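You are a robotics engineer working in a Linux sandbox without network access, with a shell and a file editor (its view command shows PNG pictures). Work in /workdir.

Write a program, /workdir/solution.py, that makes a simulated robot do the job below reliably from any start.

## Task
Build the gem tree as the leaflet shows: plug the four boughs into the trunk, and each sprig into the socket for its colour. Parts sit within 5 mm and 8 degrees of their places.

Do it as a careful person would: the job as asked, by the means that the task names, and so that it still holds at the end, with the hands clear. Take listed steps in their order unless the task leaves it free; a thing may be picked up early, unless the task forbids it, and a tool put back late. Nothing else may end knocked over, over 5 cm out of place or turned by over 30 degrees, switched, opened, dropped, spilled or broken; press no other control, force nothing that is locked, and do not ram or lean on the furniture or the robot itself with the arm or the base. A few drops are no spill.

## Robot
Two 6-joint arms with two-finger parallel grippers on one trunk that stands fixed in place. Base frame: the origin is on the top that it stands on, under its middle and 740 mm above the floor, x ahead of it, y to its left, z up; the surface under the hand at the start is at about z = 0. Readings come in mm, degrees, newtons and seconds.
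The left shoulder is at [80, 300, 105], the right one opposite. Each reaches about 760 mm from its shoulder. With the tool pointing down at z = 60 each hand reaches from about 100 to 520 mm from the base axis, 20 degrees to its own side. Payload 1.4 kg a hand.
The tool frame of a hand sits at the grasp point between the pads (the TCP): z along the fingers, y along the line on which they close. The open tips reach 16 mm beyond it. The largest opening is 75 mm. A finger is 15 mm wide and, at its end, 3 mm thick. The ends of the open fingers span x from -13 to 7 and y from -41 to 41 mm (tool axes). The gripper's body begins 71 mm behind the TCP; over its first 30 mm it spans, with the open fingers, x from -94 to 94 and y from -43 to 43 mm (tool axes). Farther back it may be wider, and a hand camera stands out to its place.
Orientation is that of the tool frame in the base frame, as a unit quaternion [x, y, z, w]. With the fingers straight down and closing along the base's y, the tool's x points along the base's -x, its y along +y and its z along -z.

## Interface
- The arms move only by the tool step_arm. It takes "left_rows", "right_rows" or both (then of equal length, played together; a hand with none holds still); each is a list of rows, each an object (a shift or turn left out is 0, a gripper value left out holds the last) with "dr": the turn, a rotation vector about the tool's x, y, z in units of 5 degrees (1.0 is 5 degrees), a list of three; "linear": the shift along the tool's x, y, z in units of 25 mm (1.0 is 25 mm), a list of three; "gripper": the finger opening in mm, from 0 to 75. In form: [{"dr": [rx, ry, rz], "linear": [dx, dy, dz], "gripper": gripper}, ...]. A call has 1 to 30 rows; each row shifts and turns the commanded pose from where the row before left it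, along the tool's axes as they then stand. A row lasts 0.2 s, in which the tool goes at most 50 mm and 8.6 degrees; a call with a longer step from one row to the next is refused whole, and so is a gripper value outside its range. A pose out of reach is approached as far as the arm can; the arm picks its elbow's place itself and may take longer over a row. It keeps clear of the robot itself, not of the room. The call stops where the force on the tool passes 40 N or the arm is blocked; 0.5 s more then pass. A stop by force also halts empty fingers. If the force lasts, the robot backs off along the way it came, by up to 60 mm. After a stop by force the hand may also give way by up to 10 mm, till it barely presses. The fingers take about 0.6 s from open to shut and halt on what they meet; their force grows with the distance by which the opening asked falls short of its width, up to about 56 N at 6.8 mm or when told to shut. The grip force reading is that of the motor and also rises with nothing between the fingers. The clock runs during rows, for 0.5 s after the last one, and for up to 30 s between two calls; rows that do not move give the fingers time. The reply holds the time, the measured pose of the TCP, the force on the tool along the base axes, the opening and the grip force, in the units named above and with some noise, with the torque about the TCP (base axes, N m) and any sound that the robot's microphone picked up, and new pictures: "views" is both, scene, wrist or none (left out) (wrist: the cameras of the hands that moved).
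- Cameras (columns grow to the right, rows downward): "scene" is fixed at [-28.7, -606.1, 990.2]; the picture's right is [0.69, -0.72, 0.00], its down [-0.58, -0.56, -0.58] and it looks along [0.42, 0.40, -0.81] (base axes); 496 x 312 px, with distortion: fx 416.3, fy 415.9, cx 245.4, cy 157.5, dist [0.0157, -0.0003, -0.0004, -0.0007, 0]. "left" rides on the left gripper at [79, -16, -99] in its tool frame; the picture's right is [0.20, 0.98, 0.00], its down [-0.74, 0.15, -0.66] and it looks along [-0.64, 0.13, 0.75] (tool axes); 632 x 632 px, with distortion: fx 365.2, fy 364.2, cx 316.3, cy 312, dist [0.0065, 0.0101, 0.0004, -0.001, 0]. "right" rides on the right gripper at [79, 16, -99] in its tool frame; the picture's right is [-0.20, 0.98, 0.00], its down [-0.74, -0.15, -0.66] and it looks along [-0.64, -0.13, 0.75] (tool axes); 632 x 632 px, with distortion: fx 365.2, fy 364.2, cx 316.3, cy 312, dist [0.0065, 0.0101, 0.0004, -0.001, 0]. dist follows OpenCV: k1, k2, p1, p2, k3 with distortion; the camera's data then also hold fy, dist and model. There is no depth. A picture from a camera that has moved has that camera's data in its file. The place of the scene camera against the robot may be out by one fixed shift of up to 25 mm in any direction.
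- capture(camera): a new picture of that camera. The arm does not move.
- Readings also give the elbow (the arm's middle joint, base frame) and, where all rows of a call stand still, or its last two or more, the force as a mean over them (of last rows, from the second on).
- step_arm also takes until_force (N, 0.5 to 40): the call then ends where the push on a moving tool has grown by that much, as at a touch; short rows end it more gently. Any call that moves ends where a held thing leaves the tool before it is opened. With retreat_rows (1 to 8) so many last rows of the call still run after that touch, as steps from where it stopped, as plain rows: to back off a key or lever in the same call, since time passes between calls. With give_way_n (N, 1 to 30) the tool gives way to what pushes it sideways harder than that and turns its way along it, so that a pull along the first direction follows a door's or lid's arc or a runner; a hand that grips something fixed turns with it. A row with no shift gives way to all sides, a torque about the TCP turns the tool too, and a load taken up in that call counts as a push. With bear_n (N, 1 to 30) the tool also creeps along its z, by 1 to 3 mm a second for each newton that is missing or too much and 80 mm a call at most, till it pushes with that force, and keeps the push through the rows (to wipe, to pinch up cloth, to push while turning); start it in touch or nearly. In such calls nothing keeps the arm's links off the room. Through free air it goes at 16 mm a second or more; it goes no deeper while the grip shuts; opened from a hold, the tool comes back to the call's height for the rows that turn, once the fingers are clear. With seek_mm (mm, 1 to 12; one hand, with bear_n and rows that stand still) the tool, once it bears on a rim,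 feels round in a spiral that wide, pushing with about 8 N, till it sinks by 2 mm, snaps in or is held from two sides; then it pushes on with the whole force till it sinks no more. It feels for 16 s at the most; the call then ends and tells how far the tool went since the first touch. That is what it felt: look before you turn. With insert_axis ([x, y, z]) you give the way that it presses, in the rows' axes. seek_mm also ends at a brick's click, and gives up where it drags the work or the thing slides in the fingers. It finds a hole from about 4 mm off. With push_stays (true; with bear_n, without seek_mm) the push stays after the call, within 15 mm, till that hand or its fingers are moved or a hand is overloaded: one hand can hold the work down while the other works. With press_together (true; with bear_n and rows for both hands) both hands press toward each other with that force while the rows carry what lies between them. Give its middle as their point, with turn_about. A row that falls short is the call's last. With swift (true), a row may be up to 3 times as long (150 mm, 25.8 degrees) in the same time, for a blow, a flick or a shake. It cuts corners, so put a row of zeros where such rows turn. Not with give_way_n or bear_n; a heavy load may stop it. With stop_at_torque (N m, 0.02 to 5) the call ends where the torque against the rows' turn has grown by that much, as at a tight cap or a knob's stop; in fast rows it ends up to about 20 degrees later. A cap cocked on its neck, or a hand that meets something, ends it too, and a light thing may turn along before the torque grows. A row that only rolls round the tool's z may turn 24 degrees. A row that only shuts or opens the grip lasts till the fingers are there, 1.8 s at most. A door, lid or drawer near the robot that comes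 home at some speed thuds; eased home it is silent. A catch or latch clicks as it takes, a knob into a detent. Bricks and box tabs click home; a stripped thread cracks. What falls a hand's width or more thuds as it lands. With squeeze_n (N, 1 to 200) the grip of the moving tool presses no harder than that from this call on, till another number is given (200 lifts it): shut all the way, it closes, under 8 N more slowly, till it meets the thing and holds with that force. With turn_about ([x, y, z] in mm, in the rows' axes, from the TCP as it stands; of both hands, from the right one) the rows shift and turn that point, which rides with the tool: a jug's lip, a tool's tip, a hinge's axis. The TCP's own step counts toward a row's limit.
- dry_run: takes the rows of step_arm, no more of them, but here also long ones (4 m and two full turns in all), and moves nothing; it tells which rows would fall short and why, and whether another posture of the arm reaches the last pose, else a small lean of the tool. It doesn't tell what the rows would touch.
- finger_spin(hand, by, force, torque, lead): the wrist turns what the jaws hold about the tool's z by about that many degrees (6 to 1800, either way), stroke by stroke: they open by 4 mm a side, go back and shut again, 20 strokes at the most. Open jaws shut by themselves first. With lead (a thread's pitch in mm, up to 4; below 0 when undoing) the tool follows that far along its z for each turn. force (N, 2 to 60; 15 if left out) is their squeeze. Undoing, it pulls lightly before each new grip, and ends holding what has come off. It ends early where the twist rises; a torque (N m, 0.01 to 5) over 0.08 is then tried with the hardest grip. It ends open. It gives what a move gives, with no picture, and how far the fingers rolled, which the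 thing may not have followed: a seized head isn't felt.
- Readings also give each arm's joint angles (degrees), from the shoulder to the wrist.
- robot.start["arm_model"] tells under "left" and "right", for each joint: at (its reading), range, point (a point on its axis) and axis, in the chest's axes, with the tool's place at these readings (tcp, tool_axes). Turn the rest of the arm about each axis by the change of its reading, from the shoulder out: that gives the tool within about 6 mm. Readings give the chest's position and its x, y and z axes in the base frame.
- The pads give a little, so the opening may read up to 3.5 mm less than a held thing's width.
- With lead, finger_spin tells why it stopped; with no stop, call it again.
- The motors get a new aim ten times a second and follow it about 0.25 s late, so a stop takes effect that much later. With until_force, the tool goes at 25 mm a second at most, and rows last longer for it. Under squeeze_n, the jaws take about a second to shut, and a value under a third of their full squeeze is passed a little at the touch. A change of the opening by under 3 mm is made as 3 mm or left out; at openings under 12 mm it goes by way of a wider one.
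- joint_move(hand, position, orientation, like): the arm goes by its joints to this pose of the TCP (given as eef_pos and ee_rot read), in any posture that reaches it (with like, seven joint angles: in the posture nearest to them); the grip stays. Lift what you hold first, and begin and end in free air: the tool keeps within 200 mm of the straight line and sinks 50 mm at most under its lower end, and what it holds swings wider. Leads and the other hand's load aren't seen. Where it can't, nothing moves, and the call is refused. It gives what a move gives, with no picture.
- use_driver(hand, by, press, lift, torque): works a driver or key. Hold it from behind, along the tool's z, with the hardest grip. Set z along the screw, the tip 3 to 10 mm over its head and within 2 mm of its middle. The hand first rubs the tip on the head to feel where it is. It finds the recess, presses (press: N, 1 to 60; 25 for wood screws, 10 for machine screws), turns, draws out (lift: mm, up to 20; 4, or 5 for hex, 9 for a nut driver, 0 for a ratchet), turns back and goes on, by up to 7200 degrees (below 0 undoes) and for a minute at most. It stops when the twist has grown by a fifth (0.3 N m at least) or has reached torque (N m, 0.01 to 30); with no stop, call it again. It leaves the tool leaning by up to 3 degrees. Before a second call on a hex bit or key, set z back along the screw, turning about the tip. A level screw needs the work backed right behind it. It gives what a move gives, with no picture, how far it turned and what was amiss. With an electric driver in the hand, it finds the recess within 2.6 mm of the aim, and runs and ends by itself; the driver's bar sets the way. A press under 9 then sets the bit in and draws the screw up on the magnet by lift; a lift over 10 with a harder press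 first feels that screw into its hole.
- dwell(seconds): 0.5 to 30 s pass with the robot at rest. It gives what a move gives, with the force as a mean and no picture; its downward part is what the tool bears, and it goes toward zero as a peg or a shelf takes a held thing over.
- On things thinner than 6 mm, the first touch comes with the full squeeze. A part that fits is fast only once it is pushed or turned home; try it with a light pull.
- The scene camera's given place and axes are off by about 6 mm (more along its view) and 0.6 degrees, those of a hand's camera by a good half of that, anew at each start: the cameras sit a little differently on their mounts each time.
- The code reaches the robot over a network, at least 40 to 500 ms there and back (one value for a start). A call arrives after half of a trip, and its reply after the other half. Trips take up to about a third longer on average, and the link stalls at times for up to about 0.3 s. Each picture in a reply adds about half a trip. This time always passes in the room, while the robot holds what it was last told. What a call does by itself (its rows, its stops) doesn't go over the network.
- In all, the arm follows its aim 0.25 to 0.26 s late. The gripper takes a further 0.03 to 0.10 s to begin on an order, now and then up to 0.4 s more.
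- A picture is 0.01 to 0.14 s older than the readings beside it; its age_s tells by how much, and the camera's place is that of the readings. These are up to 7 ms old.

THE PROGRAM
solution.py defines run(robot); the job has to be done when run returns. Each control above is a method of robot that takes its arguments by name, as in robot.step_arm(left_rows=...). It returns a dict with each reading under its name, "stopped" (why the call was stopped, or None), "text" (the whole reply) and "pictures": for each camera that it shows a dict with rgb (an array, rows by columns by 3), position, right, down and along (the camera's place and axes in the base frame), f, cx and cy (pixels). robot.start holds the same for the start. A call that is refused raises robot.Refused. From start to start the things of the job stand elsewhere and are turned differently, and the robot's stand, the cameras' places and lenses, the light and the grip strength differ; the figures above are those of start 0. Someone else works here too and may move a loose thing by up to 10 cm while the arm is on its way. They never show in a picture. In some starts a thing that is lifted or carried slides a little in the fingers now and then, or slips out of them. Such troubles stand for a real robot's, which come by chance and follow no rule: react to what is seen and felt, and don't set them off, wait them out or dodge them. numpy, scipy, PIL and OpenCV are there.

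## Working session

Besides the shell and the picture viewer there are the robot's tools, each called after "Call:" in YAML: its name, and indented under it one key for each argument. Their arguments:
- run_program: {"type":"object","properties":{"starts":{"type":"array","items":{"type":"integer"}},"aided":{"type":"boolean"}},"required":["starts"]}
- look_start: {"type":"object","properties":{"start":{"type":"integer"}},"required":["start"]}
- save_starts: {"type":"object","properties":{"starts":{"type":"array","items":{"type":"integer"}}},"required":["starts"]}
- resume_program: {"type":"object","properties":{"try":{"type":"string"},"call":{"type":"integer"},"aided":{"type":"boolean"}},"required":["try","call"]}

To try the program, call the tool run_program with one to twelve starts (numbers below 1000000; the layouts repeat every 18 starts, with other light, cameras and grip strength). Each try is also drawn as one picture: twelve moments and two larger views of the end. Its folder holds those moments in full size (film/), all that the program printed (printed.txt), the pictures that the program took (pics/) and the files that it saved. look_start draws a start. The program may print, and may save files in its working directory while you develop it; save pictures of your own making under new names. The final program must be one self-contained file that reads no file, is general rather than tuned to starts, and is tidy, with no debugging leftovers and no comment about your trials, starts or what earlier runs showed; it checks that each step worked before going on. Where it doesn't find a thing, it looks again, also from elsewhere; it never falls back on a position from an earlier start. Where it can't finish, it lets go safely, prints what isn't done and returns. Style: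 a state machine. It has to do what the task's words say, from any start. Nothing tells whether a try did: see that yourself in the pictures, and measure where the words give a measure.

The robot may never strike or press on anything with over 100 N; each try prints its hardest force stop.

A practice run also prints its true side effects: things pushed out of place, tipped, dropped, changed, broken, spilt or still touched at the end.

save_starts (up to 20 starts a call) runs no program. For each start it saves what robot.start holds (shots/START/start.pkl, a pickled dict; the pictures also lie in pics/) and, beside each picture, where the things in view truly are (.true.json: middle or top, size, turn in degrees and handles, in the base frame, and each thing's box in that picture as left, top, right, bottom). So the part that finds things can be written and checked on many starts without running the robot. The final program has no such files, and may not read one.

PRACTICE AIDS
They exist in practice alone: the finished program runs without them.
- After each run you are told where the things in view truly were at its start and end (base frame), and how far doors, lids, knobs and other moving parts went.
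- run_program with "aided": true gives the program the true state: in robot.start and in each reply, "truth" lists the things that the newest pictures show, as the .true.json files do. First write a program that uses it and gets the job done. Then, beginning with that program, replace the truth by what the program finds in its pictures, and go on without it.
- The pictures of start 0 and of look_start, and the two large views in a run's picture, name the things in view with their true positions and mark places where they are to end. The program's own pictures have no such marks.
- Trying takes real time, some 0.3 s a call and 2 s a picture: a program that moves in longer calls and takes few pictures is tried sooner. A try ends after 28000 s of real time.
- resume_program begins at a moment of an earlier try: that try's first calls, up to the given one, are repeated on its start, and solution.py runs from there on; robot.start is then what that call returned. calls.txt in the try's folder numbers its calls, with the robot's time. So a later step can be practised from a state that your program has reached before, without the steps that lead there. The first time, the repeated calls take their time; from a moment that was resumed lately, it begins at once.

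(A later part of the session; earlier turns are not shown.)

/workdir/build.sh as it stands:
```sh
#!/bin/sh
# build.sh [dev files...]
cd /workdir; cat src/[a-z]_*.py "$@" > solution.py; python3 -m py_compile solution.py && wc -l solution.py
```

```bash
cd /workdir && cat src/e_plan.py src/f_arm.py dev/log.py dev/few.py
```

```text
# ---------------------------------------------------------------- room to move

class Field:
    """A grid that tells how far a point is from what is solid."""

    def __init__(self, low, high, step):
        self.low, self.step = np.array(low), step
        self.cells = np.moveaxis(np.mgrid[tuple(slice(a, b, step) for a, b in zip(low, high))], 0, -1).astype(np.int16)

    def fill(self, solid):
        self.distances = ndimage.distance_transform_edt(~solid, self.step)
        return self

    def __call__(self, points):
        inside = np.clip(points, self.low, self.cells[-1, -1, -1])
        distances = ndimage.map_coordinates(self.distances, np.moveaxis((inside - self.low) / self.step, -1, 0), order=1)
        return np.hypot(distances, norm(points - inside, axis=-1))


def finger_field():
    """One finger of the shut hand, with its share of the gripper's body."""
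    field = Field((-146, -40, -160), (58, 80, 66), 2)
    solid = np.zeros(field.cells.shape[:3], bool)
    for points in [part.points for part in hand_shape(0)[:8:2]] + [box((-88, -50, -110), (3, 26, -67))]:
        faces = ConvexHull(points).equations
        solid |= (field.cells @ faces[:, :3].T + faces[:, 3]).max(-1) < 0.6
    return field.fill(solid)


FINGER_FIELD = finger_field()
BODY_BEADS = np.array([[x, y, -88, 25] for x in (-68, -18) for y in (-24, 24)] + [[-44, 0, -128, 36], [85, 17, -107, 20]]
                      + np.linspace([0, 3, -136, 9], [64, 14, -116, 8], 5).tolist())
LINK_BEADS = {1: np.linspace([0, 0, 0, 45], [0, 0, 264, 38], 7), 2: np.linspace([-55, 0, 20, 36], [-60, 0, 245, 34], 6),
              3: np.array([[-45, 0, 37, 30], [-58, 0, 74, 34], [0, 0, 74, 35]])}
FOOT_BEADS = np.array([[0, 0, 10, 58], [0, 0, 55, 50]])
FINGER_BEADS = np.array([[0, 0, 4, 14], [-8, 0, -18, 30], [-32, 0, -48, 48]])
NO_LOAD = np.zeros((0, 4))
LOOKOUT = np.array([0.0, -27, 99, 80, 90, 0])
PARKED = np.array([-45.0, -38, 92, 79, 90, 0])
LEANS = to_pose([[0, 0, 0, x, y, 0] for x, y in ((0, 0), (2, 0), (-2, 0), (0, 2), (0, -2))])
MAST_BEADS = np.array([[-20, 0, 20, 85]] + [[-20, 0, z, 45] for z in range(80, 640, 40)])


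def finger_gaps(points, opening):
    """How far points, given in tool axes, are from the fingers."""
    return FINGER_FIELD(np.stack([points[..., X], abs(points[..., Y]) - opening / 2, points[..., Z]], -1))


def ground_gaps(thing, points):
    """How far points are from a board or the stone, taken as a box."""
    beyond = abs(carry(inv(thing.pose()), points)) - thing.shape[0].points.max(0)
    return norm(np.maximum(beyond, 0), axis=-1) + np.minimum(beyond.max(-1), 0)


def arm_beads(hand, joints):
    """The tool's poses, and spheres for the hand and wrist, for the forearm, and for the upper arm and its foot."""
    frames = hand.stand() @ np.array(joint_frames(hand.name, joints))
    body = carry_beads(frames[-1], BODY_BEADS * [1, SIDE[hand.name], 1, 1])
    upper, fore, wrist = (carry_beads(frames[k], rows) for k, rows in LINK_BEADS.items())
    foot = carry_beads(shift(z=-105) @ frames[0], FOOT_BEADS)
    return frames[-1], np.concatenate([body, wrist], -2), fore, np.concatenate([upper, foot], -2)


def map_clutter(world, views):
    """Where the pictures show neither bare table nor the job's things, something else stands.  It is taken
    to be as tall as the pictures allow, up to a height that grows with the distance from its rim."""
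    field = Field((-150, -1000, 0), (900, 800, 380), 12)
    cells, ground = field.cells, field.cells[:, :, 0]
    clear, covered = np.zeros(cells.shape[:3], bool), np.zeros(ground.shape[:2], bool)
    posts = [(MAST_BEADS[0, :3], 110)] + [(hand.foot.pose()[:3, 3], 85) for hand in world.hands.values()]
    for view in views:
        matcher = Matcher(view, world.things)
        known = cv2.dilate(matcher.draw().ids, np.ones((17, 17))) > 0
        patches = ndimage.label(cv2.blur(view.maps[TABLE], (5, 5)) > 100)[0]
        bare = (np.bincount(patches.ravel()) > 1500)[patches] & (patches > 0)
        points = carry(inv(matcher.camera), cells)
        pixels = view.project(points)
        seen = view.inside(pixels) & (points[..., Z] > 50)
        clear |= seen & view.at(bare, pixels)
        unexplained = seen[:, :, 0] & ~view.at(bare | known, pixels[:, :, 0]) & (points[:, :, 0, Z] < 700)
        for post, radius in posts:
            for share in np.linspace(0, 0.5, 11):
                unexplained &= norm((ground + share * (matcher.camera[:3, 3] - ground) - post)[..., :2], axis=-1) > radius
        covered |= unexplained
    free = clear[:, :, 0].copy()
    for base in world.bases:
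        if base.known():
            free |= ground_gaps(base, ground) < 25
    covered = ndimage.binary_opening(covered & ~free, np.ones((3, 3)))
    to_free, to_covered = (ndimage.distance_transform_edt(~mask, field.step) for mask in (free, covered))
    heights = np.where(to_covered < np.minimum(to_free, 80), np.minimum(60 + 1.8 * to_free, 300), -1)
    return field.fill((cells[..., Z] <= heights[..., None]) & ~np.logical_or.accumulate(clear, 2))


class Room:
    """What one arm has to keep clear of, as things stand.
    For a plan to handle a part, that part is left out and the other arm is taken to be parked."""

    def __init__(self, world, hand, part=None):
        self.world, self.hand = world, hand
        things = [thing for thing in world.things if thing.known() and thing is not part and not thing.rides_on(hand)]
        self.grounds = [thing for thing in things if thing in world.bases]
        self.beads = np.vstack([carry_beads(thing.pose(), thing.beads) for thing in things] + [MAST_BEADS])
        for other in world.hands.values():
            if other is not hand:
                self.reserve(other, PARKED if part else other.joints())

    def reserve(self, other, joints, load=NO_LOAD):
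        """Keeps room for the other arm at these joint angles."""
        tool, *links = arm_beads(other, joints)
        self.beads = np.vstack([self.beads, *links, carry_beads(tool, np.vstack([FINGER_BEADS, load]))])

    def clearance(self, joints, opening, load=NO_LOAD):
        """For each row of joint angles, the least gap round the arm, its fingers and its load (beads in tool axes)."""
        tools, body, fore, upper = arm_beads(self.hand, joints)
        corners = np.vstack([part.points[4 * (k > 1):] for k, part in enumerate(hand_shape(opening)[:8])])
        small = carry_beads(tools, np.vstack([load, np.pad(corners, ((0, 0), (0, 1)))]))
        head = np.concatenate([body, small], 1)
        own = norm(head[:, :, None, :3] - upper[:, None, :, :3], axis=-1) - head[:, :, None, 3] - upper[:, None, :, 3]
        spheres = np.concatenate([fore, head], 1)
        centres = spheres[..., :3]
        gaps = np.min([centres[..., Z], self.world.clutter(centres)] + [ground_gaps(g, centres) for g in self.grounds], 0)
        solid = spheres[0, :, 3] > 0
        to_beads = (cdist(centres[:, solid].reshape(-1, 3), self.beads[:, :3]) - self.beads[:, 3]).min(1)
        gaps[:, solid] = np.minimum(gaps[:, solid], to_beads.reshape(len(joints), -1))
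        near = self.beads[cdist(self.beads[:, :3], tools[:, :3, 3]).min(1) - self.beads[:, 3] < 170]
        to_fingers = finger_gaps(carry(inv(tools), near[:, :3]), opening) - near[:, 3]
        return np.min([(gaps - spheres[..., 3]).min(1), 2 * (own.min((1, 2)) - 6), to_fingers.min(1, initial=99)], 0)

    def fits(self, part, pose):
        """Whether there is room for a part in this pose."""
        own = carry_beads(pose, part.beads)
        to_beads = (cdist(own[:, :3], self.beads[:, :3]) - self.beads[:, 3]).min(1)
        return (np.minimum(to_beads, self.world.clutter(own[:, :3])) - own[:, 3]).min() > 5

    def sight(self, tools, opening, points, extra=NO_LOAD):
        """For each tool pose, the share of these points that its camera would see."""
        cameras = tools @ CAMERA[self.hand.name]
        eyes, blockers = cameras[:, None, :3, 3], np.vstack([self.beads, extra])
        rays = points - eyes
        lengths = norm(rays, axis=-1, keepdims=True)
        rays /= lengths
        offsets = blockers[:, :3] - eyes
        along = np.clip(rays @ offsets.swapaxes(1, 2), 0, lengths - 10)
        apart = np.sum(offsets ** 2, -1)[:, None] - 2 * along * (rays @ offsets.swapaxes(1, 2)) + along ** 2
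        hidden = (apart < (0.85 * blockers[:, 3]) ** 2).any(-1)
        for share in np.linspace(0.3, 1, 24):
            hidden |= finger_gaps(carry(inv(tools), eyes + share * lengths * rays), opening) < 1.2
        return np.mean(~hidden & (angle_between(rays, cameras[:, None, :3, Z]) < 38), 1)

    def within_limits(self, joints):
        return np.clip(joints, *(self.hand.limits() + [[1.5], [-1.5]]))

    def raised(self, joints, lifts):
        """Joint angles that hold the tool higher, drawing it back or tilting it where the arm can't follow."""
        poses, higher = shift(z=lifts) @ tool_pose(self.hand.name, joints), np.full(6, np.nan)
        for back in (0, 15, 40, 90):
            heading = np.radians(joints[..., 0] * SIDE[self.hand.name])
            nearer = solve_joints(self.hand.name, shift(-back * np.cos(heading), -back * np.sin(heading)) @ poses)
            higher = np.where(np.isnan(higher).any(-1, keepdims=True), nearer, higher)
        return self.within_limits(np.where(np.isnan(higher).any(-1, keepdims=True), joints, higher))

    def overlook(self, pose, lift, opening, load, points):
        """Joint angles for a lift above a pose, drawn back as far as it takes to keep some points in sight."""
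        backs = np.array([0, 0.3, 0.6, 0.9])
        x, y = -lift * np.outer((pose @ CAMERA[self.hand.name])[:2, Z], backs)
        joints = self.hand.joints_for(shift(x, y) @ pose)
        joints = self.raised(np.where(np.isnan(joints).any(1, keepdims=True), joints[0], joints), lift)
        seen = self.sight(self.hand.stand() @ tool_pose(self.hand.name, joints), opening, points)
        return joints[np.argmax(seen - 0.1 * backs + np.minimum(self.clearance(joints, opening, load), 25) / 10)]

    def reachable(self, poses, lift):
        return self.hand.joint_room(self.hand.joints_for(np.array([poses, shift(z=lift) @ poses]))).min(0)

    def costs(self, poses, lift, opening, least_gap=0):
        """For each pose, the cost of going straight up from it by a lift; infinite if that can't be done.
        Dear are narrow gaps, joints near their limits, a long reach, and poses in which something went wrong."""
        room, costs = self.reachable(poses, lift), np.full(len(poses), np.inf)
        good = np.flatnonzero(room > 1)
        if len(good):
            poses = poses[good]
            joints = self.hand.joints_for(shift(z=[0, lift / 2, lift])[:, None] @ poses)
            gaps = np.array([self.clearance(rows, opening) for rows in [*joints, self.raised(joints[-1], 25)]]).min(0)
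            strain = 3 * np.exp(-room[good] / 4) + 0.5 * np.sum(((joints[0, :, 4:] - [90, 0]) / [45, 100]) ** 2, 1)
            strain += (norm(poses[:, :2, 3] - self.hand.foot.anchor[:2, 3], axis=1) / 450) ** 4
            strain += 2 * np.sum(self.reachable(poses @ LEANS[1:, None], lift) < 1, 0)
            for mishap in self.hand.mishaps:
                apart = to_vector(inv(mishap) @ poses) / [60, 60, 60, 20, 20, 20]
                strain += 3 * np.exp(-np.sum(apart ** 2, 1))
            costs[good] = np.where(gaps > least_gap, 10 * np.exp(-gaps / 4) + np.exp(-gaps / 20) + strain, np.inf)
        return costs

    def route(self, goal, opening, load):
        """Joint angles to go through on the way to a goal, or None.  The gap kept grows with the distance from both ends."""
        ends = np.array([self.hand.joints(), goal])
        end_gaps, end_places = self.clearance(ends, opening, load), tool_pose(self.hand.name, ends)[:, :3, 3]

        def passable(joints, margin):
            away = cdist(tool_pose(self.hand.name, joints)[:, :3, 3], end_places)
            return self.clearance(joints, opening, load) >= np.minimum((end_gaps - 2 + margin / 150 * away).min(1), margin)

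        for margin, scatter in ((25, 10), (15, 20), (10, 30), (6, 15)):
            ladders = np.array([self.raised(end, np.array([20, 45, 80, 120, 170, 230])) for end in ends])
            shares, rungs = RNG.uniform(0, 1, (70, 1)), RNG.integers(6, size=(2, 70))
            between = shares * ladders[0, rungs[0]] + (1 - shares) * ladders[1, rungs[1]] + RNG.normal(0, scatter, (70, 6))
            nodes = np.vstack([*ladders, self.within_limits(between)])
            nodes = np.vstack([ends, nodes[passable(nodes, margin)]])
            scaled = nodes * [6, 6, 5, 3, 3, 2]
            lengths, checked = cdist(scaled, scaled) + 20, set()
            for _ in range(150):
                distances, following = dijkstra(lengths, indices=1, return_predecessors=True)
                if np.isinf(distances[0]):
                    break
                path = [0]
                while path[-1] != 1:
                    path.append(following[path[-1]])
                for a, b in set(zip(path, path[1:])) - checked:
                    if not passable(np.linspace(nodes[a], nodes[b], 2 + int(lengths[a, b] / 10)), margin).all():
                        lengths[a, b] = lengths[b, a] = np.inf
                        break
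                    checked.add((a, b))
                else:
                    return nodes[path[1:]]
        return None


# ---------------------------------------------------------------- grips

def sprig_grips():
    """Tool poses in a sprig's frame, on its ball, with the cost of each."""
    pitch, lean = grid(range(12, 85, 6), (-12, 0, 12)).T
    return shift(z=BALL[2]) @ turn(X, lean) @ turn(Y, 180 - pitch), ((pitch - 25) / 25) ** 2 + abs(lean) / 4


def bough_grips(kind):
    """Tool poses in a bough's frame, on one of its cups, with the cost of each."""
    heading, pitch = grid(range(0, 360, 6), range(-24, 81, 6)).T
    round_cup = shift(z=-9) @ turn(Z, heading) @ turn(Y, 180 - pitch) @ shift(x=1, z=-2)
    grips, own = (shift(*bough_cups(kind).T)[:, None] @ round_cup).reshape(-1, 4, 4), beads(bough_shape(kind))
    points = carry(inv(grips), own[:, :3])
    jutting = abs(points[..., Y]) + own[:, 3] > CUP[0] + 1
    gaps = np.min([np.where(jutting, finger_gaps(points, opening) - own[:, 3], 99) for opening in (10, 18, 26)], (0, 2))
    costs = norm(grips[:, :2, 3], axis=1) / 40 + 5 * np.exp(-gaps / 2)
    return grips[gaps > 1.5], costs[gaps > 1.5]


def handling(grips, spins, **sizes):
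    return SimpleNamespace(grips=grips[0], costs=grips[1], spins=turn(Z, np.array(spins)), **sizes)


HANDLING = {
    "sprig": handling(sprig_grips(), range(0, 360, 10), peg=16, approach=53, width=40, release=47, firm=35, weight=0.25),
    "long": handling(bough_grips("long"), [0], peg=20, approach=25, width=10, release=19, firm=45, weight=0.7),
    "short": handling(bough_grips("short"), [0], peg=20, approach=25, width=10, release=19, firm=45, weight=0.55)}
LIGHT_SQUEEZE = 12
MOUTH = np.array([(0, 0, z) for z in (-12, -5, 1, 4, 10, 17)])  # what is to be seen at a seat, in its frame
< truncated lines 259-263 >
...at, and their costs."""
    way = HANDLING[part.kind]
    poses = (seat @ way.spins @ grips[:, None]).reshape(-1, 4, 4)
    costs = room.costs(poses, way.peg + STAND_OFF, way.release, least_gap)
    good, above = np.isfinite(costs), shift(z=way.peg + 3)
    if good.any():
        tools, load = above @ poses[good], carry_beads(above @ seat, part.beads)
        seen = room.sight(tools, way.width, carry(seat, MOUTH), load)
        steep = angle_between((tools @ CAMERA[room.hand.name])[:, :3, 3] - seat[:3, 3], seat[:3, Z])
        costs[good] += 8 * (1 - seen) ** 2 + 2 * (1 - seen) + ((steep - 42) / 30) ** 2
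    return poses.reshape(len(grips), -1, 4, 4), costs.reshape(len(grips), -1)


def pick_costs(room, part, grips):
    """The tool poses, for each grip and spin, that take a part where it is, and their costs."""
    way = HANDLING[part.kind]
    poses = part.pose() @ way.spins @ grips[:, None]
    return poses, room.costs(poses.reshape(-1, 4, 4), way.peg + STAND_OFF, way.approach).reshape(len(grips), -1)


def plan_picks(world, hand, parts, seats):
    """For each seat and part that this hand can bring together, the cheapest grip."""
    way, room = HANDLING[parts[0].kind], Room(world, hand, parts[0])

    def in_reach(poses):
        tools = np.array(poses)[:, None, None] @ way.spins @ way.grips[:, None]
        return (room.reachable(tools, way.peg + STAND_OFF) > 1).any((0, 2))

    usable = np.flatnonzero(in_reach([seat.pose() for seat in seats]) & in_reach([part.pose() for part in parts]))
    if not len(usable):
        return
    grips = way.grips[usable]
    picks = [pick_costs(Room(world, hand, part), part, grips) for part in parts]
    for seat in seats:
        costs = way.costs[usable] + place_costs(room, parts[0], seat.pose(), grips)[1].min(1)
        for part, (poses, pick) in zip(parts, picks):
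            totals = pick + costs[:, None]
            if np.isfinite(totals.min()):
                grip = inv(part.pose()) @ poses.reshape(-1, 4, 4)[totals.argmin()]
                yield SimpleNamespace(cost=totals.min(), hand=hand, seat=seat, part=part, grip=grip)


def plan_look(room, points, opening, distance, earlier):
    """The cost and joint angles of the best look at these points from about this far, unlike the earlier ones."""
    hand, middle = room.hand, points.mean(0)
    heading, pitch, spread = RNG.uniform(0, [360, 60, 1], (1500, 3)).T
    far = distance * (0.85 + 1.8 * spread ** 2)
    sighted = carry(CAMERA[hand.name], far[:, None] * [0, -0.34, 0.94])
    tools = shift(*middle) @ turn(Z, heading) @ turn(Y, 180 - pitch) @ shift(*-sighted.T)
    joints = hand.joints_for(tools)
    good = hand.joint_room(joints) > 5
    if not good.any():
        return np.inf, None
    tools, joints = tools[good], joints[good]
    costs = 10 * (1 - room.sight(tools, opening, points)) + 2 * far[good] / distance + norm(joints - hand.joints(), axis=1) / 200
    for eye in earlier:
        costs += 4 * np.exp(-angle_between((tools @ CAMERA[hand.name])[:, :3, 3] - middle, eye - middle) / 30)
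    costs[room.clearance(joints, opening) < 35] = np.inf
    return costs.min(), joints[costs.argmin()]


# ---------------------------------------------------------------- driving a soft arm

class Setback(Exception):
    """A step did not work out."""


class Arm:
    """Leads the tool along paths of true joint angles, allowing for sag, friction and play."""

    FRICTION = np.array([0.25, 0.5, 0.4, 0.45, 0.4, 0.35])
    SOFTNESS = np.array([0.72, 0.72, 0.72, 5.7, 5.7, 5.7])  # degrees for each N m
    LEAST_TURN = np.array([0.08, 0.08, 0.08, 0.15, 0.15, 0.3])

    def __init__(self, robot, hand):
        self.robot, self.hand, self.name = robot, hand, hand.name
        self.aim = np.delete(robot.start["arm_model"][self.name]["at"], 2)
        self.joints, self.ways, self.grip = self.aim.copy(), np.zeros(6), 75.0
        self.lag = Belief()
        self.rests = self.lag.add([0.25] * 6)
        self.lag.add([0.05] * 3 + [0.15] * 9)
        self.slip = self.lag.add(np.zeros(6))  # the twist by which the robot's own aim is off ours
        self.weight, self.weight_at = 0.0, np.zeros(3)
        self.take(robot.start)

    def take(self, reply):
        """Reads the joints, sharpened by the finer reading of the tool's place."""
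        joints = np.delete(reply[f"{self.name}_joint angles"], 2)
        slopes, finer = point_slopes(self.name, joints), reply[f"{self.name}_eef_pos"] - tool_pose(self.name, joints)[:3, 3]
        joints += slopes.T @ np.linalg.solve(slopes @ slopes.T + 4 * np.eye(3), finer)
        self.ways = np.clip(self.ways + (joints - self.joints) / 0.16, -1, 1)
        self.joints, self.reply = joints, reply
        self.opening, self.force = reply[f"{self.name}_opening"], np.array(reply[f"{self.name}_force"])
        self.hand.read(SimpleNamespace(joints=joints, ways=self.ways, opening=self.opening))

    def lag_terms(self, joints, ways):
        """A joint trails its aim by a rest, by a share of its load and by its friction."""
        torques = gravity_torques(self.name, joint_frames(self.name, joints))
        return np.hstack([np.eye(6), np.diag(torques), np.diag(ways), np.zeros((6, 6))])

    def bend(self, joints, point, force):
        """How far the aim must lead the joints for a point of the tool to push with a force."""
        return self.SOFTNESS * np.degrees(point_slopes(self.name, joints, point).T @ force) / 1000

    def lead(self, joints, ways):
        carrying = self.bend(joints, self.weight_at, [0, 0, self.weight])
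        return self.lag_terms(joints, ways) @ self.lag.state + self.FRICTION * ways + carrying

    def learn_lag(self, ways, travel):
        lag, before = self.lag, self.lag.state.copy()
        terms, misses = self.lag_terms(self.joints, ways), self.aim - self.joints - self.lead(self.joints, ways)
        terms[:, self.slip] = -inv(joint_twists(self.name, joint_frames(self.name, self.joints)))
        lag.cov[self.rests, self.rests] += np.diag(0.025 ** 2 + 0.08 ** 2 * np.minimum(travel / 30, 1))
        for k in np.flatnonzero(ways):
            lag.measure(terms[k], misses[k] - terms[k] @ (lag.state - before), 0.18)
        self.aim = self.aim - terms[:, self.slip] @ lag.state[self.slip]
        lag.state[self.slip] = 0

    def lose_aim(self):
        """After a move that ended early the robot aims at about where the tool is."""
        self.aim = self.joints.copy()
        spread = twists(np.eye(3), tool_pose(self.name, self.joints)[:3, 3]) * [4, 4, 4, 0.7, 0.7, 0.7]
        self.lag.cov[self.slip, self.slip] += spread @ spread.T

    def aim_for(self, true_joints, ways):
        """The aim that brings the joints there; a joint whose way is 0 is left at ease where it is."""
        joints = np.where(ways, true_joints - self.hand.joint_errors(self.hand.error_effects(true_joints, ways)), self.joints)
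        return joints + self.lead(joints, ways)

    def rows(self, aims):
        poses = tool_pose(self.name, np.vstack([self.aim, aims]))
        return [{"linear": (step[:3] / 25).tolist(), "dr": (step[3:] / 5).tolist(), "gripper": float(self.grip)}
                for step in to_vector(inv(poses[:-1]) @ poses[1:])]

    def send(self, aims, look=False, **options):
        for first in range(0, len(aims), 30):
            part = aims[first:first + 30]
            if look and first + 30 >= len(aims):
                options["views"] = "wrist"
            try:
                self.take(self.robot.step_arm(**{f"{self.name}_rows": self.rows(part)}, **options))
            except self.robot.Refused as refusal:
                raise Setback(f"a move of the {self.name} arm was refused: {refusal}") from None
            self.aim = part[-1]
            if self.reply["stopped"] or "short by" in self.reply["text"]:
                self.lose_aim()
                raise Setback(f"the {self.name} arm stopped: {self.reply['stopped'] or 'out of reach'}")

    def follow(self, corners, pace=30.0, touching=False):
        """Goes through these true joint angles at up to pace mm a row, easing into the last."""
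        corners = np.vstack([self.hand.joints(), corners])
        path = np.vstack([corners[:1]] + [np.linspace(a, b, 2 + int(abs(b - a).max()))[1:] for a, b in zip(corners, corners[1:])])
        poses = tool_pose(self.name, path)
        steps = to_vector(inv(poses[:-1]) @ poses[1:])
        lengths = np.max([norm(steps[:, :3], axis=1), 5.5 * norm(steps[:, 3:], axis=1), 4 * abs(np.diff(path, axis=0)).max(1)], 0)
        along = np.concatenate([[0], np.cumsum(lengths + 1e-6)])
        left = [0.0]
        while left[-1] < along[-1]:
            left.append(left[-1] + min(pace, 2 + left[-1], 4 + 0.6 * (along[-1] - left[-1])))
        marks = along[-1] * (1 - np.array(left[::-1]) / left[-1])
        stops = np.column_stack([np.interp(marks, along, column) for column in path.T])
        ways, last, aims = np.zeros(6), stops[0], []
        for stop in stops[1:]:
            turning = abs(stop - last) > self.LEAST_TURN
            ways, last = np.where(turning, np.sign(stop - last), ways), np.where(turning, stop, last)
            aims.append(self.aim_for(stop, ways))
        self.send(aims)
        if not touching:
            self.learn_lag(ways, np.ptp(path, axis=0))

    def slide(self, goal, pace=15.0, touching=False):
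        """Goes straight to a pose."""
        start = self.hand.pose()
        step = to_vector(inv(start) @ goal)
        shares = np.linspace(0, 1, 2 + int(norm(step[:3]) / 8))[1:, None]
        corners = self.hand.joints_for(start @ to_pose(step * shares))
        if self.hand.joint_room(corners).min() < -1:
            raise Setback(f"the {self.name} arm can't go straight on")
        self.follow(corners, pace, touching)

    def miss(self, goal, point=(0, 0, 0)):
        """How far a point of the tool is from where the goal would have it."""
        return (carry(goal, [point]) - carry(self.hand.pose(), [point]))[0]

    def settle(self, goal, point=(0, 0, 0), within=1.1):
        """Goes to a pose and corrects till a point of the tool is near enough."""
        for _ in range(6):
            if norm(self.miss(goal, point) * [1, 1, 0.5]) < within and norm(to_vector(inv(goal) @ self.hand.pose())[3:]) < 1:
                return
            self.slide(goal)

    def stir(self, point, push=2.5, sideways=1.5):
        """Presses a point of the tool down, leaning to all sides in turn, so that it slips down a chamfer."""
        joints = self.hand.joints()
        down = self.hand.joints_for(shift(z=-1) @ self.hand.pose()) - joints
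        sinking = self.aim_for(joints, np.sign(down) * (abs(down) > 0.02))
        forces = [[sideways * np.cos(a), sideways * np.sin(a), -push] for a in np.radians(np.arange(0, 541, 45))]
        self.send([sinking + self.bend(joints, point, force) for force in forces + [[0, 0, -push]]])

    def set_grip(self, opening, squeeze=200):
        self.grip = opening
        self.send([self.aim] * (7 if opening == 0 else 4), squeeze_n=squeeze)

    def picture(self):
        self.send([self.aim] * 2, look=True)
        view = View(self.reply["pictures"][self.name], self.hand.eye)
        view.hand, view.reading = self.hand, self.hand.reading
        return view


import pickle,time
np.set_printoptions(precision=1,suppress=True,linewidth=200)
LOG=open('log.txt','w');T0=time.time();JOB=[]
def L(*a): print(*a,file=LOG,flush=True)
def _snap(W): return dict(belief=W.belief.save(),things=[(None if t.parent is None else 'table' if t.parent is W.table else t.parent.name if isinstance(t.parent,Hand) else W.things.index(t.parent),t.anchor,t.plugged,t.sort) for t in W.things],readings={n:h.reading for n,h in W.hands.items()},casts={n:list(h.eye.casts) for n,h in W.hands.items()})
_init=Job.__init__
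def _i(self,robot): _init(self,robot);JOB.append(self)
Job.__init__=_i
_pic=Arm.picture
def _p(self):
    v=_pic(self);_p.n=v.n=getattr(_p,'n',0)+1;j=JOB[0];p=dict(self.reply['pictures'][self.name]);p['rgb']=cv2.imencode('.png',np.ascontiguousarray(p['rgb']))[1]
    pickle.dump(dict(hand=self.name,pic=p,reading=self.hand.reading,t=self.reply['t'],snap=_snap(j.world),part=j.world.things.index(j.part) if j.part else None,truth=self.reply.get('truth')),open(f'shot{_p.n:03d}.pkl','wb'));return v
Arm.picture=_p
_obs=World.observe
def _o(self,view,doubts=None):
    j=JOB[0];st=[t.pose() if t.known() else None for t in self.things];a=_obs(self,view,doubts);p=j.part
    pickle.dump(dict(snap=_snap(self)),open(f'after{view.n:03d}.pkl','wb'))
    x=f'   pic {view.n}{view.hand.name[0]} all {a.share(self.things):.2f}/{a.due(self.things):.0f}'+''.join(f' MISSING {t.name}' for t in a.missing)
    x+=''.join(f' MOVED {t.name} {difference(s,t.pose()):.0f}' for t,s in zip(self.things,st) if s is not None and t.known() and t in self.bases+[p] and difference(s,t.pose())>4)
    if p and p.known():
        x+=f' part {a.share([p]):.2f}/{a.due([p]):.0f}'
        if j.holding() or j.seat.part is p:
            o=j.seat.offset(p);x+=f' holder {a.share([j.seat.holder]):.2f}/{a.due([j.seat.holder]):.0f} tip {carry(o,[(0,0,-j.way.peg)])[0]} rot {to_vector(turn(Z,-heading(o)*(p.kind=="sprig"))@o)[3:]}'
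            if j.holding(): x+=f' slid {to_vector(inv(j.grip)@j.hold())} doubt {j.tip_doubt():.2f}'
        else: x+=f' off {to_vector(inv(p.pose()@j.grip)@j.arm.hand.pose())}'
    L(x);return a
World.observe=_o
_sl=Arm.slide
def _s(self,goal,*a,**k):
    _sl(self,goal,*a,**k);L('     slide miss',self.miss(goal),'F',self.force)
Arm.slide=_s
_st=Arm.stir
def _str(self,*a,**k):
    t=JOB[0].tip();_st(self,*a,**k);L('     stir',t,'->',JOB[0].tip())
Arm.stir=_str
_send=Arm.send;MOVES=[]
def _sd(self,aims,*a,**k):
    j0=self.joints.copy()
    try: _send(self,aims,*a,**k)
    finally:
        MOVES.append(dict(hand=self.name,aims=np.array(aims),before=j0,after=self.joints.copy(),lag=self.lag.state.copy(),text=self.reply['text'] if self.reply['stopped'] or 'short' in self.reply['text'] else '',force=self.force,state=STATE[0],t=self.reply['t']));pickle.dump(MOVES,open('moves.pkl','wb'))
Arm.send=_sd;STATE=['']
def _wrap(f):
    def g(self):
        STATE[0]=f.__name__
        L(f'{f.__name__} t={self.arm.reply["t"]:.0f} real={time.time()-T0:.0f} {self.arm.name} open {self.arm.opening}'+(f' {self.part.name} grip {self.grip[:3,3]} tilt {180-angle_between(self.grip[:3,2],np.eye(3)[2]):.0f} {"" if self.seat.sort else "SPARE"}' if f.__name__=='reach' else ''))
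        if f.__name__=='choose': pickle.dump(self.world.clutter.distances.astype(np.float32),open('clutter.pkl','wb'))
        try: return f(self)
        except Setback as e: L('  SETBACK',e);raise
    g.__name__=f.__name__;return g
for _n in 'survey study_trunk choose reach grasp lift bring hover align enter push_home release recover finish search_base search_part inspect put_back lay_down'.split():
    if hasattr(Job,_n): setattr(Job,_n,_wrap(getattr(Job,_n)))
Job.SETBACKS=20
```

```bash
cd /workdir && sed -n 255,266p src/e_plan.py && ./build.sh dev/log.py dev/few.py && python3 -c "import solution" && cat dev/sum.py && df -h /workdir | tail -1 && ls
```

```text
    "long": handling(bough_grips("long"), [0], peg=20, approach=25, width=10, release=19, firm=45, weight=0.7),
    "short": handling(bough_grips("short"), [0], peg=20, approach=25, width=10, release=19, firm=45, weight=0.55)}
LIGHT_SQUEEZE = 12
MOUTH = np.array([(0, 0, z) for z in (-12, -5, 1, 4, 10, 17)])  # what is to be seen at a seat, in its frame
STAND_OFF = 8


def place_costs(room, part, seat, grips, least_gap=0):
    """The tool poses, for each grip and spin, that put a part in a seat, and their costs."""
    way = HANDLING[part.kind]
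    poses = (seat @ way.spins @ grips[:, None]).reshape(-1, 4, 4)
    costs = room.costs(poses, way.peg + STAND_OFF, way.release, least_gap)
1921 solution.py
import sys,re,glob
# compact digest of a log: one line per part
def digest(f):
    out=[];cur=''
    for l in open(f):
        l=l.rstrip();w=l.split()
        if l.startswith('reach'):
            out.append(cur);m=re.search(r't=(\d+) real=\d+ (\w)\w+ open \S+ (\w+) (\w+) grip (\[.*\]) tilt (\d+)',l);cur=('SPARE ' if 'SPARE' in l else '')+f'{m[1]} {m[2]} {m[3]} {m[5] if m[4]=="bough" else ""} {m[6]}°';st='reach'
        elif not l.startswith(' '):
            st=w[0]
            if st in('survey','study_trunk','search_part','inspect','put_back','lay_down','finish'): cur+=f' <{st}>'
            if st=='lift': cur+=f' open{w[-1]}'
        elif w[0]=='pic':
            m=re.search(r'pic (\d+)(\w) all (\S+)/',l)
            if float(m[3])<.72 and st!='survey': cur+=f' [{m[1]}{m[2]} all{m[3]}]'
            for x in re.findall(r'MISSING [a-z ]+?(?= MOVED| MISSING| part|$)|MOVED [a-z ]+\d+',l): cur+=f' [{m[1]} {x}]' if st!='survey' else ''
            t=re.search(r'tip (\[.*?\])',l);d=re.search(r'doubt (\S+)',l);t=t and re.sub(r' +',' ',t[1]).replace('[ ','[')
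            if st=='hover' and d: cur+=f' h{m[1]}{m[2]}:{d[1]}'
            if st in('enter','push_home') and t: cur+=f' {st[0]}{m[1]}{m[2]}{t}'
            if st=='align': cur+=' a'
            if st=='release': cur+=f' REL{t}'
        elif w[0]=='stir': cur+=' '+re.sub(r' +',' ',l.strip())
        elif w[0]=='SETBACK': cur+=' !!'+' '.join(w[1:])[:70]+'!!'
    out.append(cur);return out
if __name__=='__main__':
    for r in sys.argv[1:]:
        for f in sorted(glob.glob(f'/workdir/runs/{int(r.split(":")[0]):03d}_start'+(r.split(':')[1] if ':' in r else '*')+'/log.txt')):
            print(f.split('/')[-2]);print('\n'.join(digest(f)))
/dev/vda        252G  3.5G   78G   5% /
__pycache__
build.sh
chk.py
dev
log.txt
mont.py
pics
runs
shots
solution.py
src
start0
v
```

Call:
run_program:
  starts: [56,57,58,62,66]

```text
start 56: the program ran to its end; ended at 1134 s after 566 calls; force stops 0; side effects: none; picture: runs/018_start56/film.png
truly, at the start (base frame, mm): copper trunk on its stone middle [389.0, -39.0, 100.0], turned -117.0 degrees; long copper bough middle [337.0, -249.0, 36.0], turned -94.0 degrees; long copper bough middle [501.0, -260.0, 36.0], turned -94.0 degrees; short copper bough middle [419.0, -257.0, 37.0], turned 86.0 degrees; short copper bough middle [582.0, -268.0, 37.0], turned 86.0 degrees; yellow citrine sprig middle [348.0, 206.0, 36.0], turned -96.0 degrees; purple amethyst sprig middle [227.0, 218.0, 36.0], turned -96.0 degrees; green aventurine sprig middle [409.0, 200.0, 36.0], turned -96.0 degrees; green aventurine sprig middle [281.0, 152.0, 36.0], turned -96.0 degrees; purple amethyst sprig middle [475.0, 253.0, 36.0], turned -96.0 degrees; green aventurine sprig middle [293.0, 272.0, 36.0], turned -96.0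 degrees; green aventurine sprig middle [342.0, 146.0, 36.0], turned -96.0 degrees; red garnet sprig middle [469.0, 194.0, 36.0], turned -96.0 degrees; orange carnelian sprig middle [220.0, 159.0, 36.0], turned -96.0 degrees; orange carnelian sprig middle [415.0, 259.0, 36.0], turned -96.0 degrees; red garnet sprig middle [287.0, 212.0, 36.0], turned -96.0 degrees
truly, at the end (base frame, mm): copper trunk on its stone middle [390.0, -38.0, 100.0], turned -117.0 degrees; long copper bough middle [422.0, 30.0, 110.0], turned 63.0 degrees; long copper bough middle [356.0, -100.0, 110.0], turned -117.0 degrees; short copper bough middle [447.0, -65.0, 153.0], turned -27.0 degrees; short copper bough middle [331.0, -6.0, 153.0], turned 153.0 degrees; yellow citrine sprig middle [389.0, -35.0, 215.0], turned -126.0 degrees; purple amethyst sprig middle [333.0, -146.0, 146.0], turned -76.0 degrees; green aventurine sprig middle [396.0, 50.0, 157.0], turned -97.0 degrees; green aventurine sprig middle [382.0, -120.0, 157.0], turned -117.0 degrees; purple amethyst sprig middle [445.0, 76.0, 146.0], turned -116.0 degrees; green aventurine sprig middle [453.0, 21.0, 157.0], turned -87.0 degrees; green aventurine sprig middle [325.0, -91.0, 157.0], turned -136.0 degrees; red garnet sprig middle [293.0, 13.0, 191.0], turned -85.0 degrees; orange carnelian sprig middle [431.0, -91.0, 202.0], turned -128.0 degrees; orange carnelian sprig middle [347.0, 21.0, 202.0], turned -126.0 degrees; red garnet sprig middle [485.0, -84.0, 191.0], turned -147.0 degrees
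push_home: the long bough didn't go home
The gem tree is built.

start 57: the program ran to its end; ended at 1126 s after 575 calls; force stops 0; side effects: none; picture: runs/018_start57/film.png
truly, at the start (base frame, mm): copper trunk on its stone middle [384.0, -27.0, 100.0], turned -103.0 degrees; long copper bough middle [367.0, -269.0, 36.0], turned -89.0 degrees; short copper bough middle [285.0, -272.0, 37.0], turned 91.0 degrees; short copper bough middle [449.0, -270.0, 37.0], turned 91.0 degrees; yellow citrine sprig middle [278.0, 215.0, 36.0], turned -92.0 degrees; purple amethyst sprig middle [156.0, 220.0, 36.0], turned -92.0 degrees; green aventurine sprig middle [339.0, 212.0, 36.0], turned -92.0 degrees; green aventurine sprig middle [215.0, 157.0, 36.0], turned -92.0 degrees; purple amethyst sprig middle [402.0, 270.0, 36.0], turned -92.0 degrees; green aventurine sprig middle [219.0, 277.0, 36.0], turned -92.0 degrees; green aventurine sprig middle [276.0, 155.0, 36.0], turned -92.0 degrees; red garnet sprig middle [400.0, 210.0, 36.0], turned -92.0 degrees; orange carnelian sprig middle [154.0, 160.0, 36.0], turned -92.0 degrees; orange carnelian sprig middle [341.0, 272.0, 36.0], turned -92.0 degrees; red garnet sprig middle [217.0, 217.0, 36.0], turned -92.0 degrees; orange carnelian sprig middle [280.0, 275.0, 36.0], turned -92.0 degrees
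truly, at the end (base frame, mm): copper trunk on its stone middle [384.0, -27.0, 100.0], turned -103.0 degrees; long copper bough middle [399.0, 48.0, 110.0], turned 77.0 degrees; long copper bough middle [366.0, -95.0, 110.0], turned -103.0 degrees; short copper bough middle [445.0, -38.0, 153.0], turned -13.0 degrees; short copper bough middle [319.0, -9.0, 153.0], turned 167.0 degrees; yellow citrine sprig middle [382.0, -24.0, 215.0], turned -112.0 degrees; purple amethyst sprig middle [355.0, -145.0, 146.0], turned -63.0 degrees; green aventurine sprig middle [334.0, -94.0, 157.0], turned -104.0 degrees; green aventurine sprig middle [396.0, -108.0, 157.0], turned -122.0 degrees; purple amethyst sprig middle [410.0, 98.0, 146.0], turned -140.0 degrees; green aventurine sprig middle [431.0, 46.0, 157.0], turned -165.0 degrees; green aventurine sprig middle [369.0, 61.0, 157.0], turned -81.0 degrees; red garnet sprig middle [278.0, 0.0, 191.0], turned -72.0 degrees; orange carnelian sprig middle [437.0, -68.0, 202.0], turned -113.0 degrees; orange carnelian sprig middle [314.0, -40.0, 202.0], turned -143.0 degrees; red garnet sprig middle [487.0, -47.0, 191.0], turned -134.0 degrees
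The gem tree is built.

start 58: the program ran to its end; ended at 1447 s after 606 calls; force stops 0; side effects: none; picture: runs/018_start58/film.png
truly, at the start (base frame, mm): copper trunk on its stone middle [399.0, -33.0, 100.0], turned -106.0 degrees; long copper bough middle [181.0, -266.0, 36.0], turned -97.0 degrees; long copper bough middle [344.0, -287.0, 36.0], turned -97.0 degrees; short copper bough middle [262.0, -278.0, 37.0], turned 83.0 degrees; short copper bough middle [425.0, -299.0, 37.0], turned 83.0 degrees; yellow citrine sprig middle [328.0, 223.0, 36.0], turned -93.0 degrees; purple amethyst sprig middle [207.0, 228.0, 36.0], turned -93.0 degrees; green aventurine sprig middle [389.0, 220.0, 36.0], turned -93.0 degrees; green aventurine sprig middle [265.0, 166.0, 36.0], turned -93.0 degrees; purple amethyst sprig middle [453.0, 278.0, 36.0], turned -93.0 degrees; green aventurine sprig middle [270.0, 286.0, 36.0], turned -93.0 degrees; green aventurine sprig middle [326.0, 163.0, 36.0], turned -93.0 degrees; red garnet sprig middle [450.0, 218.0, 36.0], turned -93.0 degrees; orange carnelian sprig middle [204.0, 168.0, 36.0], turned -93.0 degrees; orange carnelian sprig middle [392.0, 280.0, 36.0], turned -93.0 degrees; red garnet sprig middle [268.0, 226.0, 36.0], turned -93.0 degrees
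truly, at the end (base frame, mm): copper trunk on its stone middle [399.0, -33.0, 100.0], turned -106.0 degrees; long copper bough middle [377.0, -100.0, 110.0], turned -106.0 degrees; long copper bough middle [418.0, 40.0, 110.0], turned 74.0 degrees; short copper bough middle [460.0, -48.0, 153.0], turned -16.0 degrees; short copper bough middle [336.0, -12.0, 153.0], turned 164.0 degrees; yellow citrine sprig middle [398.0, -30.0, 215.0], turned -115.0 degrees; purple amethyst sprig middle [362.0, -149.0, 146.0], turned -66.0 degrees; green aventurine sprig middle [345.0, -97.0, 157.0], turned -107.0 degrees; green aventurine sprig middle [406.0, -115.0, 157.0], turned -126.0 degrees; purple amethyst sprig middle [433.0, 89.0, 146.0], turned -145.0 degrees; green aventurine sprig middle [451.0, 37.0, 157.0], turned -87.0 degrees; green aventurine sprig middle [389.0, 54.0, 157.0], turned -94.0 degrees; red garnet sprig middle [294.0, 0.0, 191.0], turned -76.0 degrees; orange carnelian sprig middle [449.0, -78.0, 202.0], turned -110.0 degrees; orange carnelian sprig middle [328.0, -42.0, 202.0], turned -148.0 degrees; red garnet sprig middle [501.0, -60.0, 191.0], turned -76.0 degrees
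lift: the long bough jams in the board of boughs
push_home: the long bough didn't go home
The gem tree is built.

start 62: the program ran to its end; ended at 1276 s after 611 calls; force stops 0; side effects: none; picture: runs/018_start62/film.png
truly, at the start (base frame, mm): copper trunk on its stone middle [346.0, -29.0, 100.0], turned -59.0 degrees; long copper bough middle [170.0, -256.0, 36.0], turned -88.0 degrees; long copper bough middle [334.0, -250.0, 36.0], turned -88.0 degrees; short copper bough middle [252.0, -255.0, 37.0], turned 92.0 degrees; short copper bough middle [416.0, -249.0, 37.0], turned 92.0 degrees; yellow citrine sprig middle [328.0, 209.0, 36.0], turned -104.0 degrees; purple amethyst sprig middle [210.0, 239.0, 36.0], turned -104.0 degrees; green aventurine sprig middle [387.0, 194.0, 36.0], turned -104.0 degrees; green aventurine sprig middle [254.0, 166.0, 36.0], turned -104.0 degrees; purple amethyst sprig middle [461.0, 237.0, 36.0], turned -104.0 degrees; green aventurine sprig middle [284.0, 282.0, 36.0], turned -104.0 degrees; green aventurine sprig middle [313.0, 151.0, 36.0], turned -104.0 degrees; red garnet sprig middle [446.0, 178.0, 36.0], turned -104.0 degrees; orange carnelian sprig middle [195.0, 181.0, 36.0], turned -104.0 degrees; orange carnelian sprig middle [402.0, 252.0, 36.0], turned -104.0 degrees; red garnet sprig middle [269.0, 224.0, 36.0], turned -104.0 degrees
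truly, at the end (base frame, mm): copper trunk on its stone middle [346.0, -29.0, 100.0], turned -59.0 degrees; long copper bough middle [306.0, 35.0, 110.0], turned 121.0 degrees; long copper bough middle [381.0, -91.0, 110.0], turned -59.0 degrees; short copper bough middle [399.0, 5.0, 153.0], turned 31.0 degrees; short copper bough middle [288.0, -61.0, 153.0], turned -149.0 degrees; yellow citrine sprig middle [343.0, -28.0, 215.0], turned -129.0 degrees; purple amethyst sprig middle [407.0, -135.0, 146.0], turned -69.0 degrees; green aventurine sprig middle [411.0, -79.0, 157.0], turned -100.0 degrees; green aventurine sprig middle [275.0, 24.0, 157.0], turned -148.0 degrees; purple amethyst sprig middle [279.0, 79.0, 146.0], turned 162.0 degrees; green aventurine sprig middle [356.0, -112.0, 157.0], turned -100.0 degrees; green aventurine sprig middle [330.0, 56.0, 157.0], turned -50.0 degrees; red garnet sprig middle [436.0, 27.0, 191.0], turned -130.0 degrees; orange carnelian sprig middle [381.0, 31.0, 202.0], turned -129.0 degrees; orange carnelian sprig middle [273.0, -34.0, 202.0], turned -150.0 degrees; red garnet sprig middle [251.0, -83.0, 191.0], turned -100.0 degrees
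hover: the long bough can't be plugged in as it is held
push_home: the green sprig didn't go home
The gem tree is built.

start 66: the program ran to its end; ended at 1114 s after 569 calls; force stops 0; side effects: none; picture: runs/018_start66/film.png
truly, at the start (base frame, mm): copper trunk on its stone middle [401.0, 10.0, 100.0], turned -91.0 degrees; long copper bough middle [247.0, -283.0, 36.0], turned -93.0 degrees; long copper bough middle [410.0, -290.0, 36.0], turned -93.0 degrees; short copper bough middle [328.0, -289.0, 37.0], turned 87.0 degrees; short copper bough middle [492.0, -296.0, 37.0], turned 87.0 degrees; yellow citrine sprig middle [291.0, 259.0, 36.0], turned -87.0 degrees; purple amethyst sprig middle [169.0, 252.0, 36.0], turned -87.0 degrees; green aventurine sprig middle [352.0, 263.0, 36.0], turned -87.0 degrees; green aventurine sprig middle [234.0, 196.0, 36.0], turned -87.0 degrees; purple amethyst sprig middle [409.0, 327.0, 36.0], turned -87.0 degrees; green aventurine sprig middle [227.0, 316.0, 36.0], turned -87.0 degrees; green aventurine sprig middle [295.0, 200.0, 36.0], turned -87.0 degrees; red garnet sprig middle [413.0, 267.0, 36.0], turned -87.0 degrees; orange carnelian sprig middle [348.0, 323.0, 36.0], turned -87.0 degrees; red garnet sprig middle [230.0, 256.0, 36.0], turned -87.0 degrees; orange carnelian sprig middle [287.0, 319.0, 36.0], turned -87.0 degrees
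truly, at the end (base frame, mm): copper trunk on its stone middle [401.0, 10.0, 100.0], turned -91.0 degrees; long copper bough middle [399.0, -60.0, 110.0], turned -91.0 degrees; long copper bough middle [400.0, 86.0, 110.0], turned 89.0 degrees; short copper bough middle [464.0, 12.0, 153.0], turned -1.0 degrees; short copper bough middle [335.0, 14.0, 153.0], turned 179.0 degrees; yellow citrine sprig middle [399.0, 13.0, 215.0], turned -120.0 degrees; purple amethyst sprig middle [398.0, -112.0, 146.0], turned -61.0 degrees; green aventurine sprig middle [367.0, -66.0, 157.0], turned -91.0 degrees; green aventurine sprig middle [430.0, -66.0, 157.0], turned -111.0 degrees; purple amethyst sprig middle [401.0, 138.0, 146.0], turned -140.0 degrees; green aventurine sprig middle [369.0, 92.0, 157.0], turned -151.0 degrees; green aventurine sprig middle [433.0, 92.0, 157.0], turned -80.0 degrees; red garnet sprig middle [507.0, 12.0, 191.0], turned -160.0 degrees; orange carnelian sprig middle [336.0, -17.0, 202.0], turned -101.0 degrees; orange carnelian sprig middle [463.0, 43.0, 202.0], turned -139.0 degrees; orange carnelian sprig middle [462.0, -19.0, 202.0], turned -80.0 degrees
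push_home: the long bough didn't go home
push_home: the orange sprig didn't go home
The gem tree is built.
```

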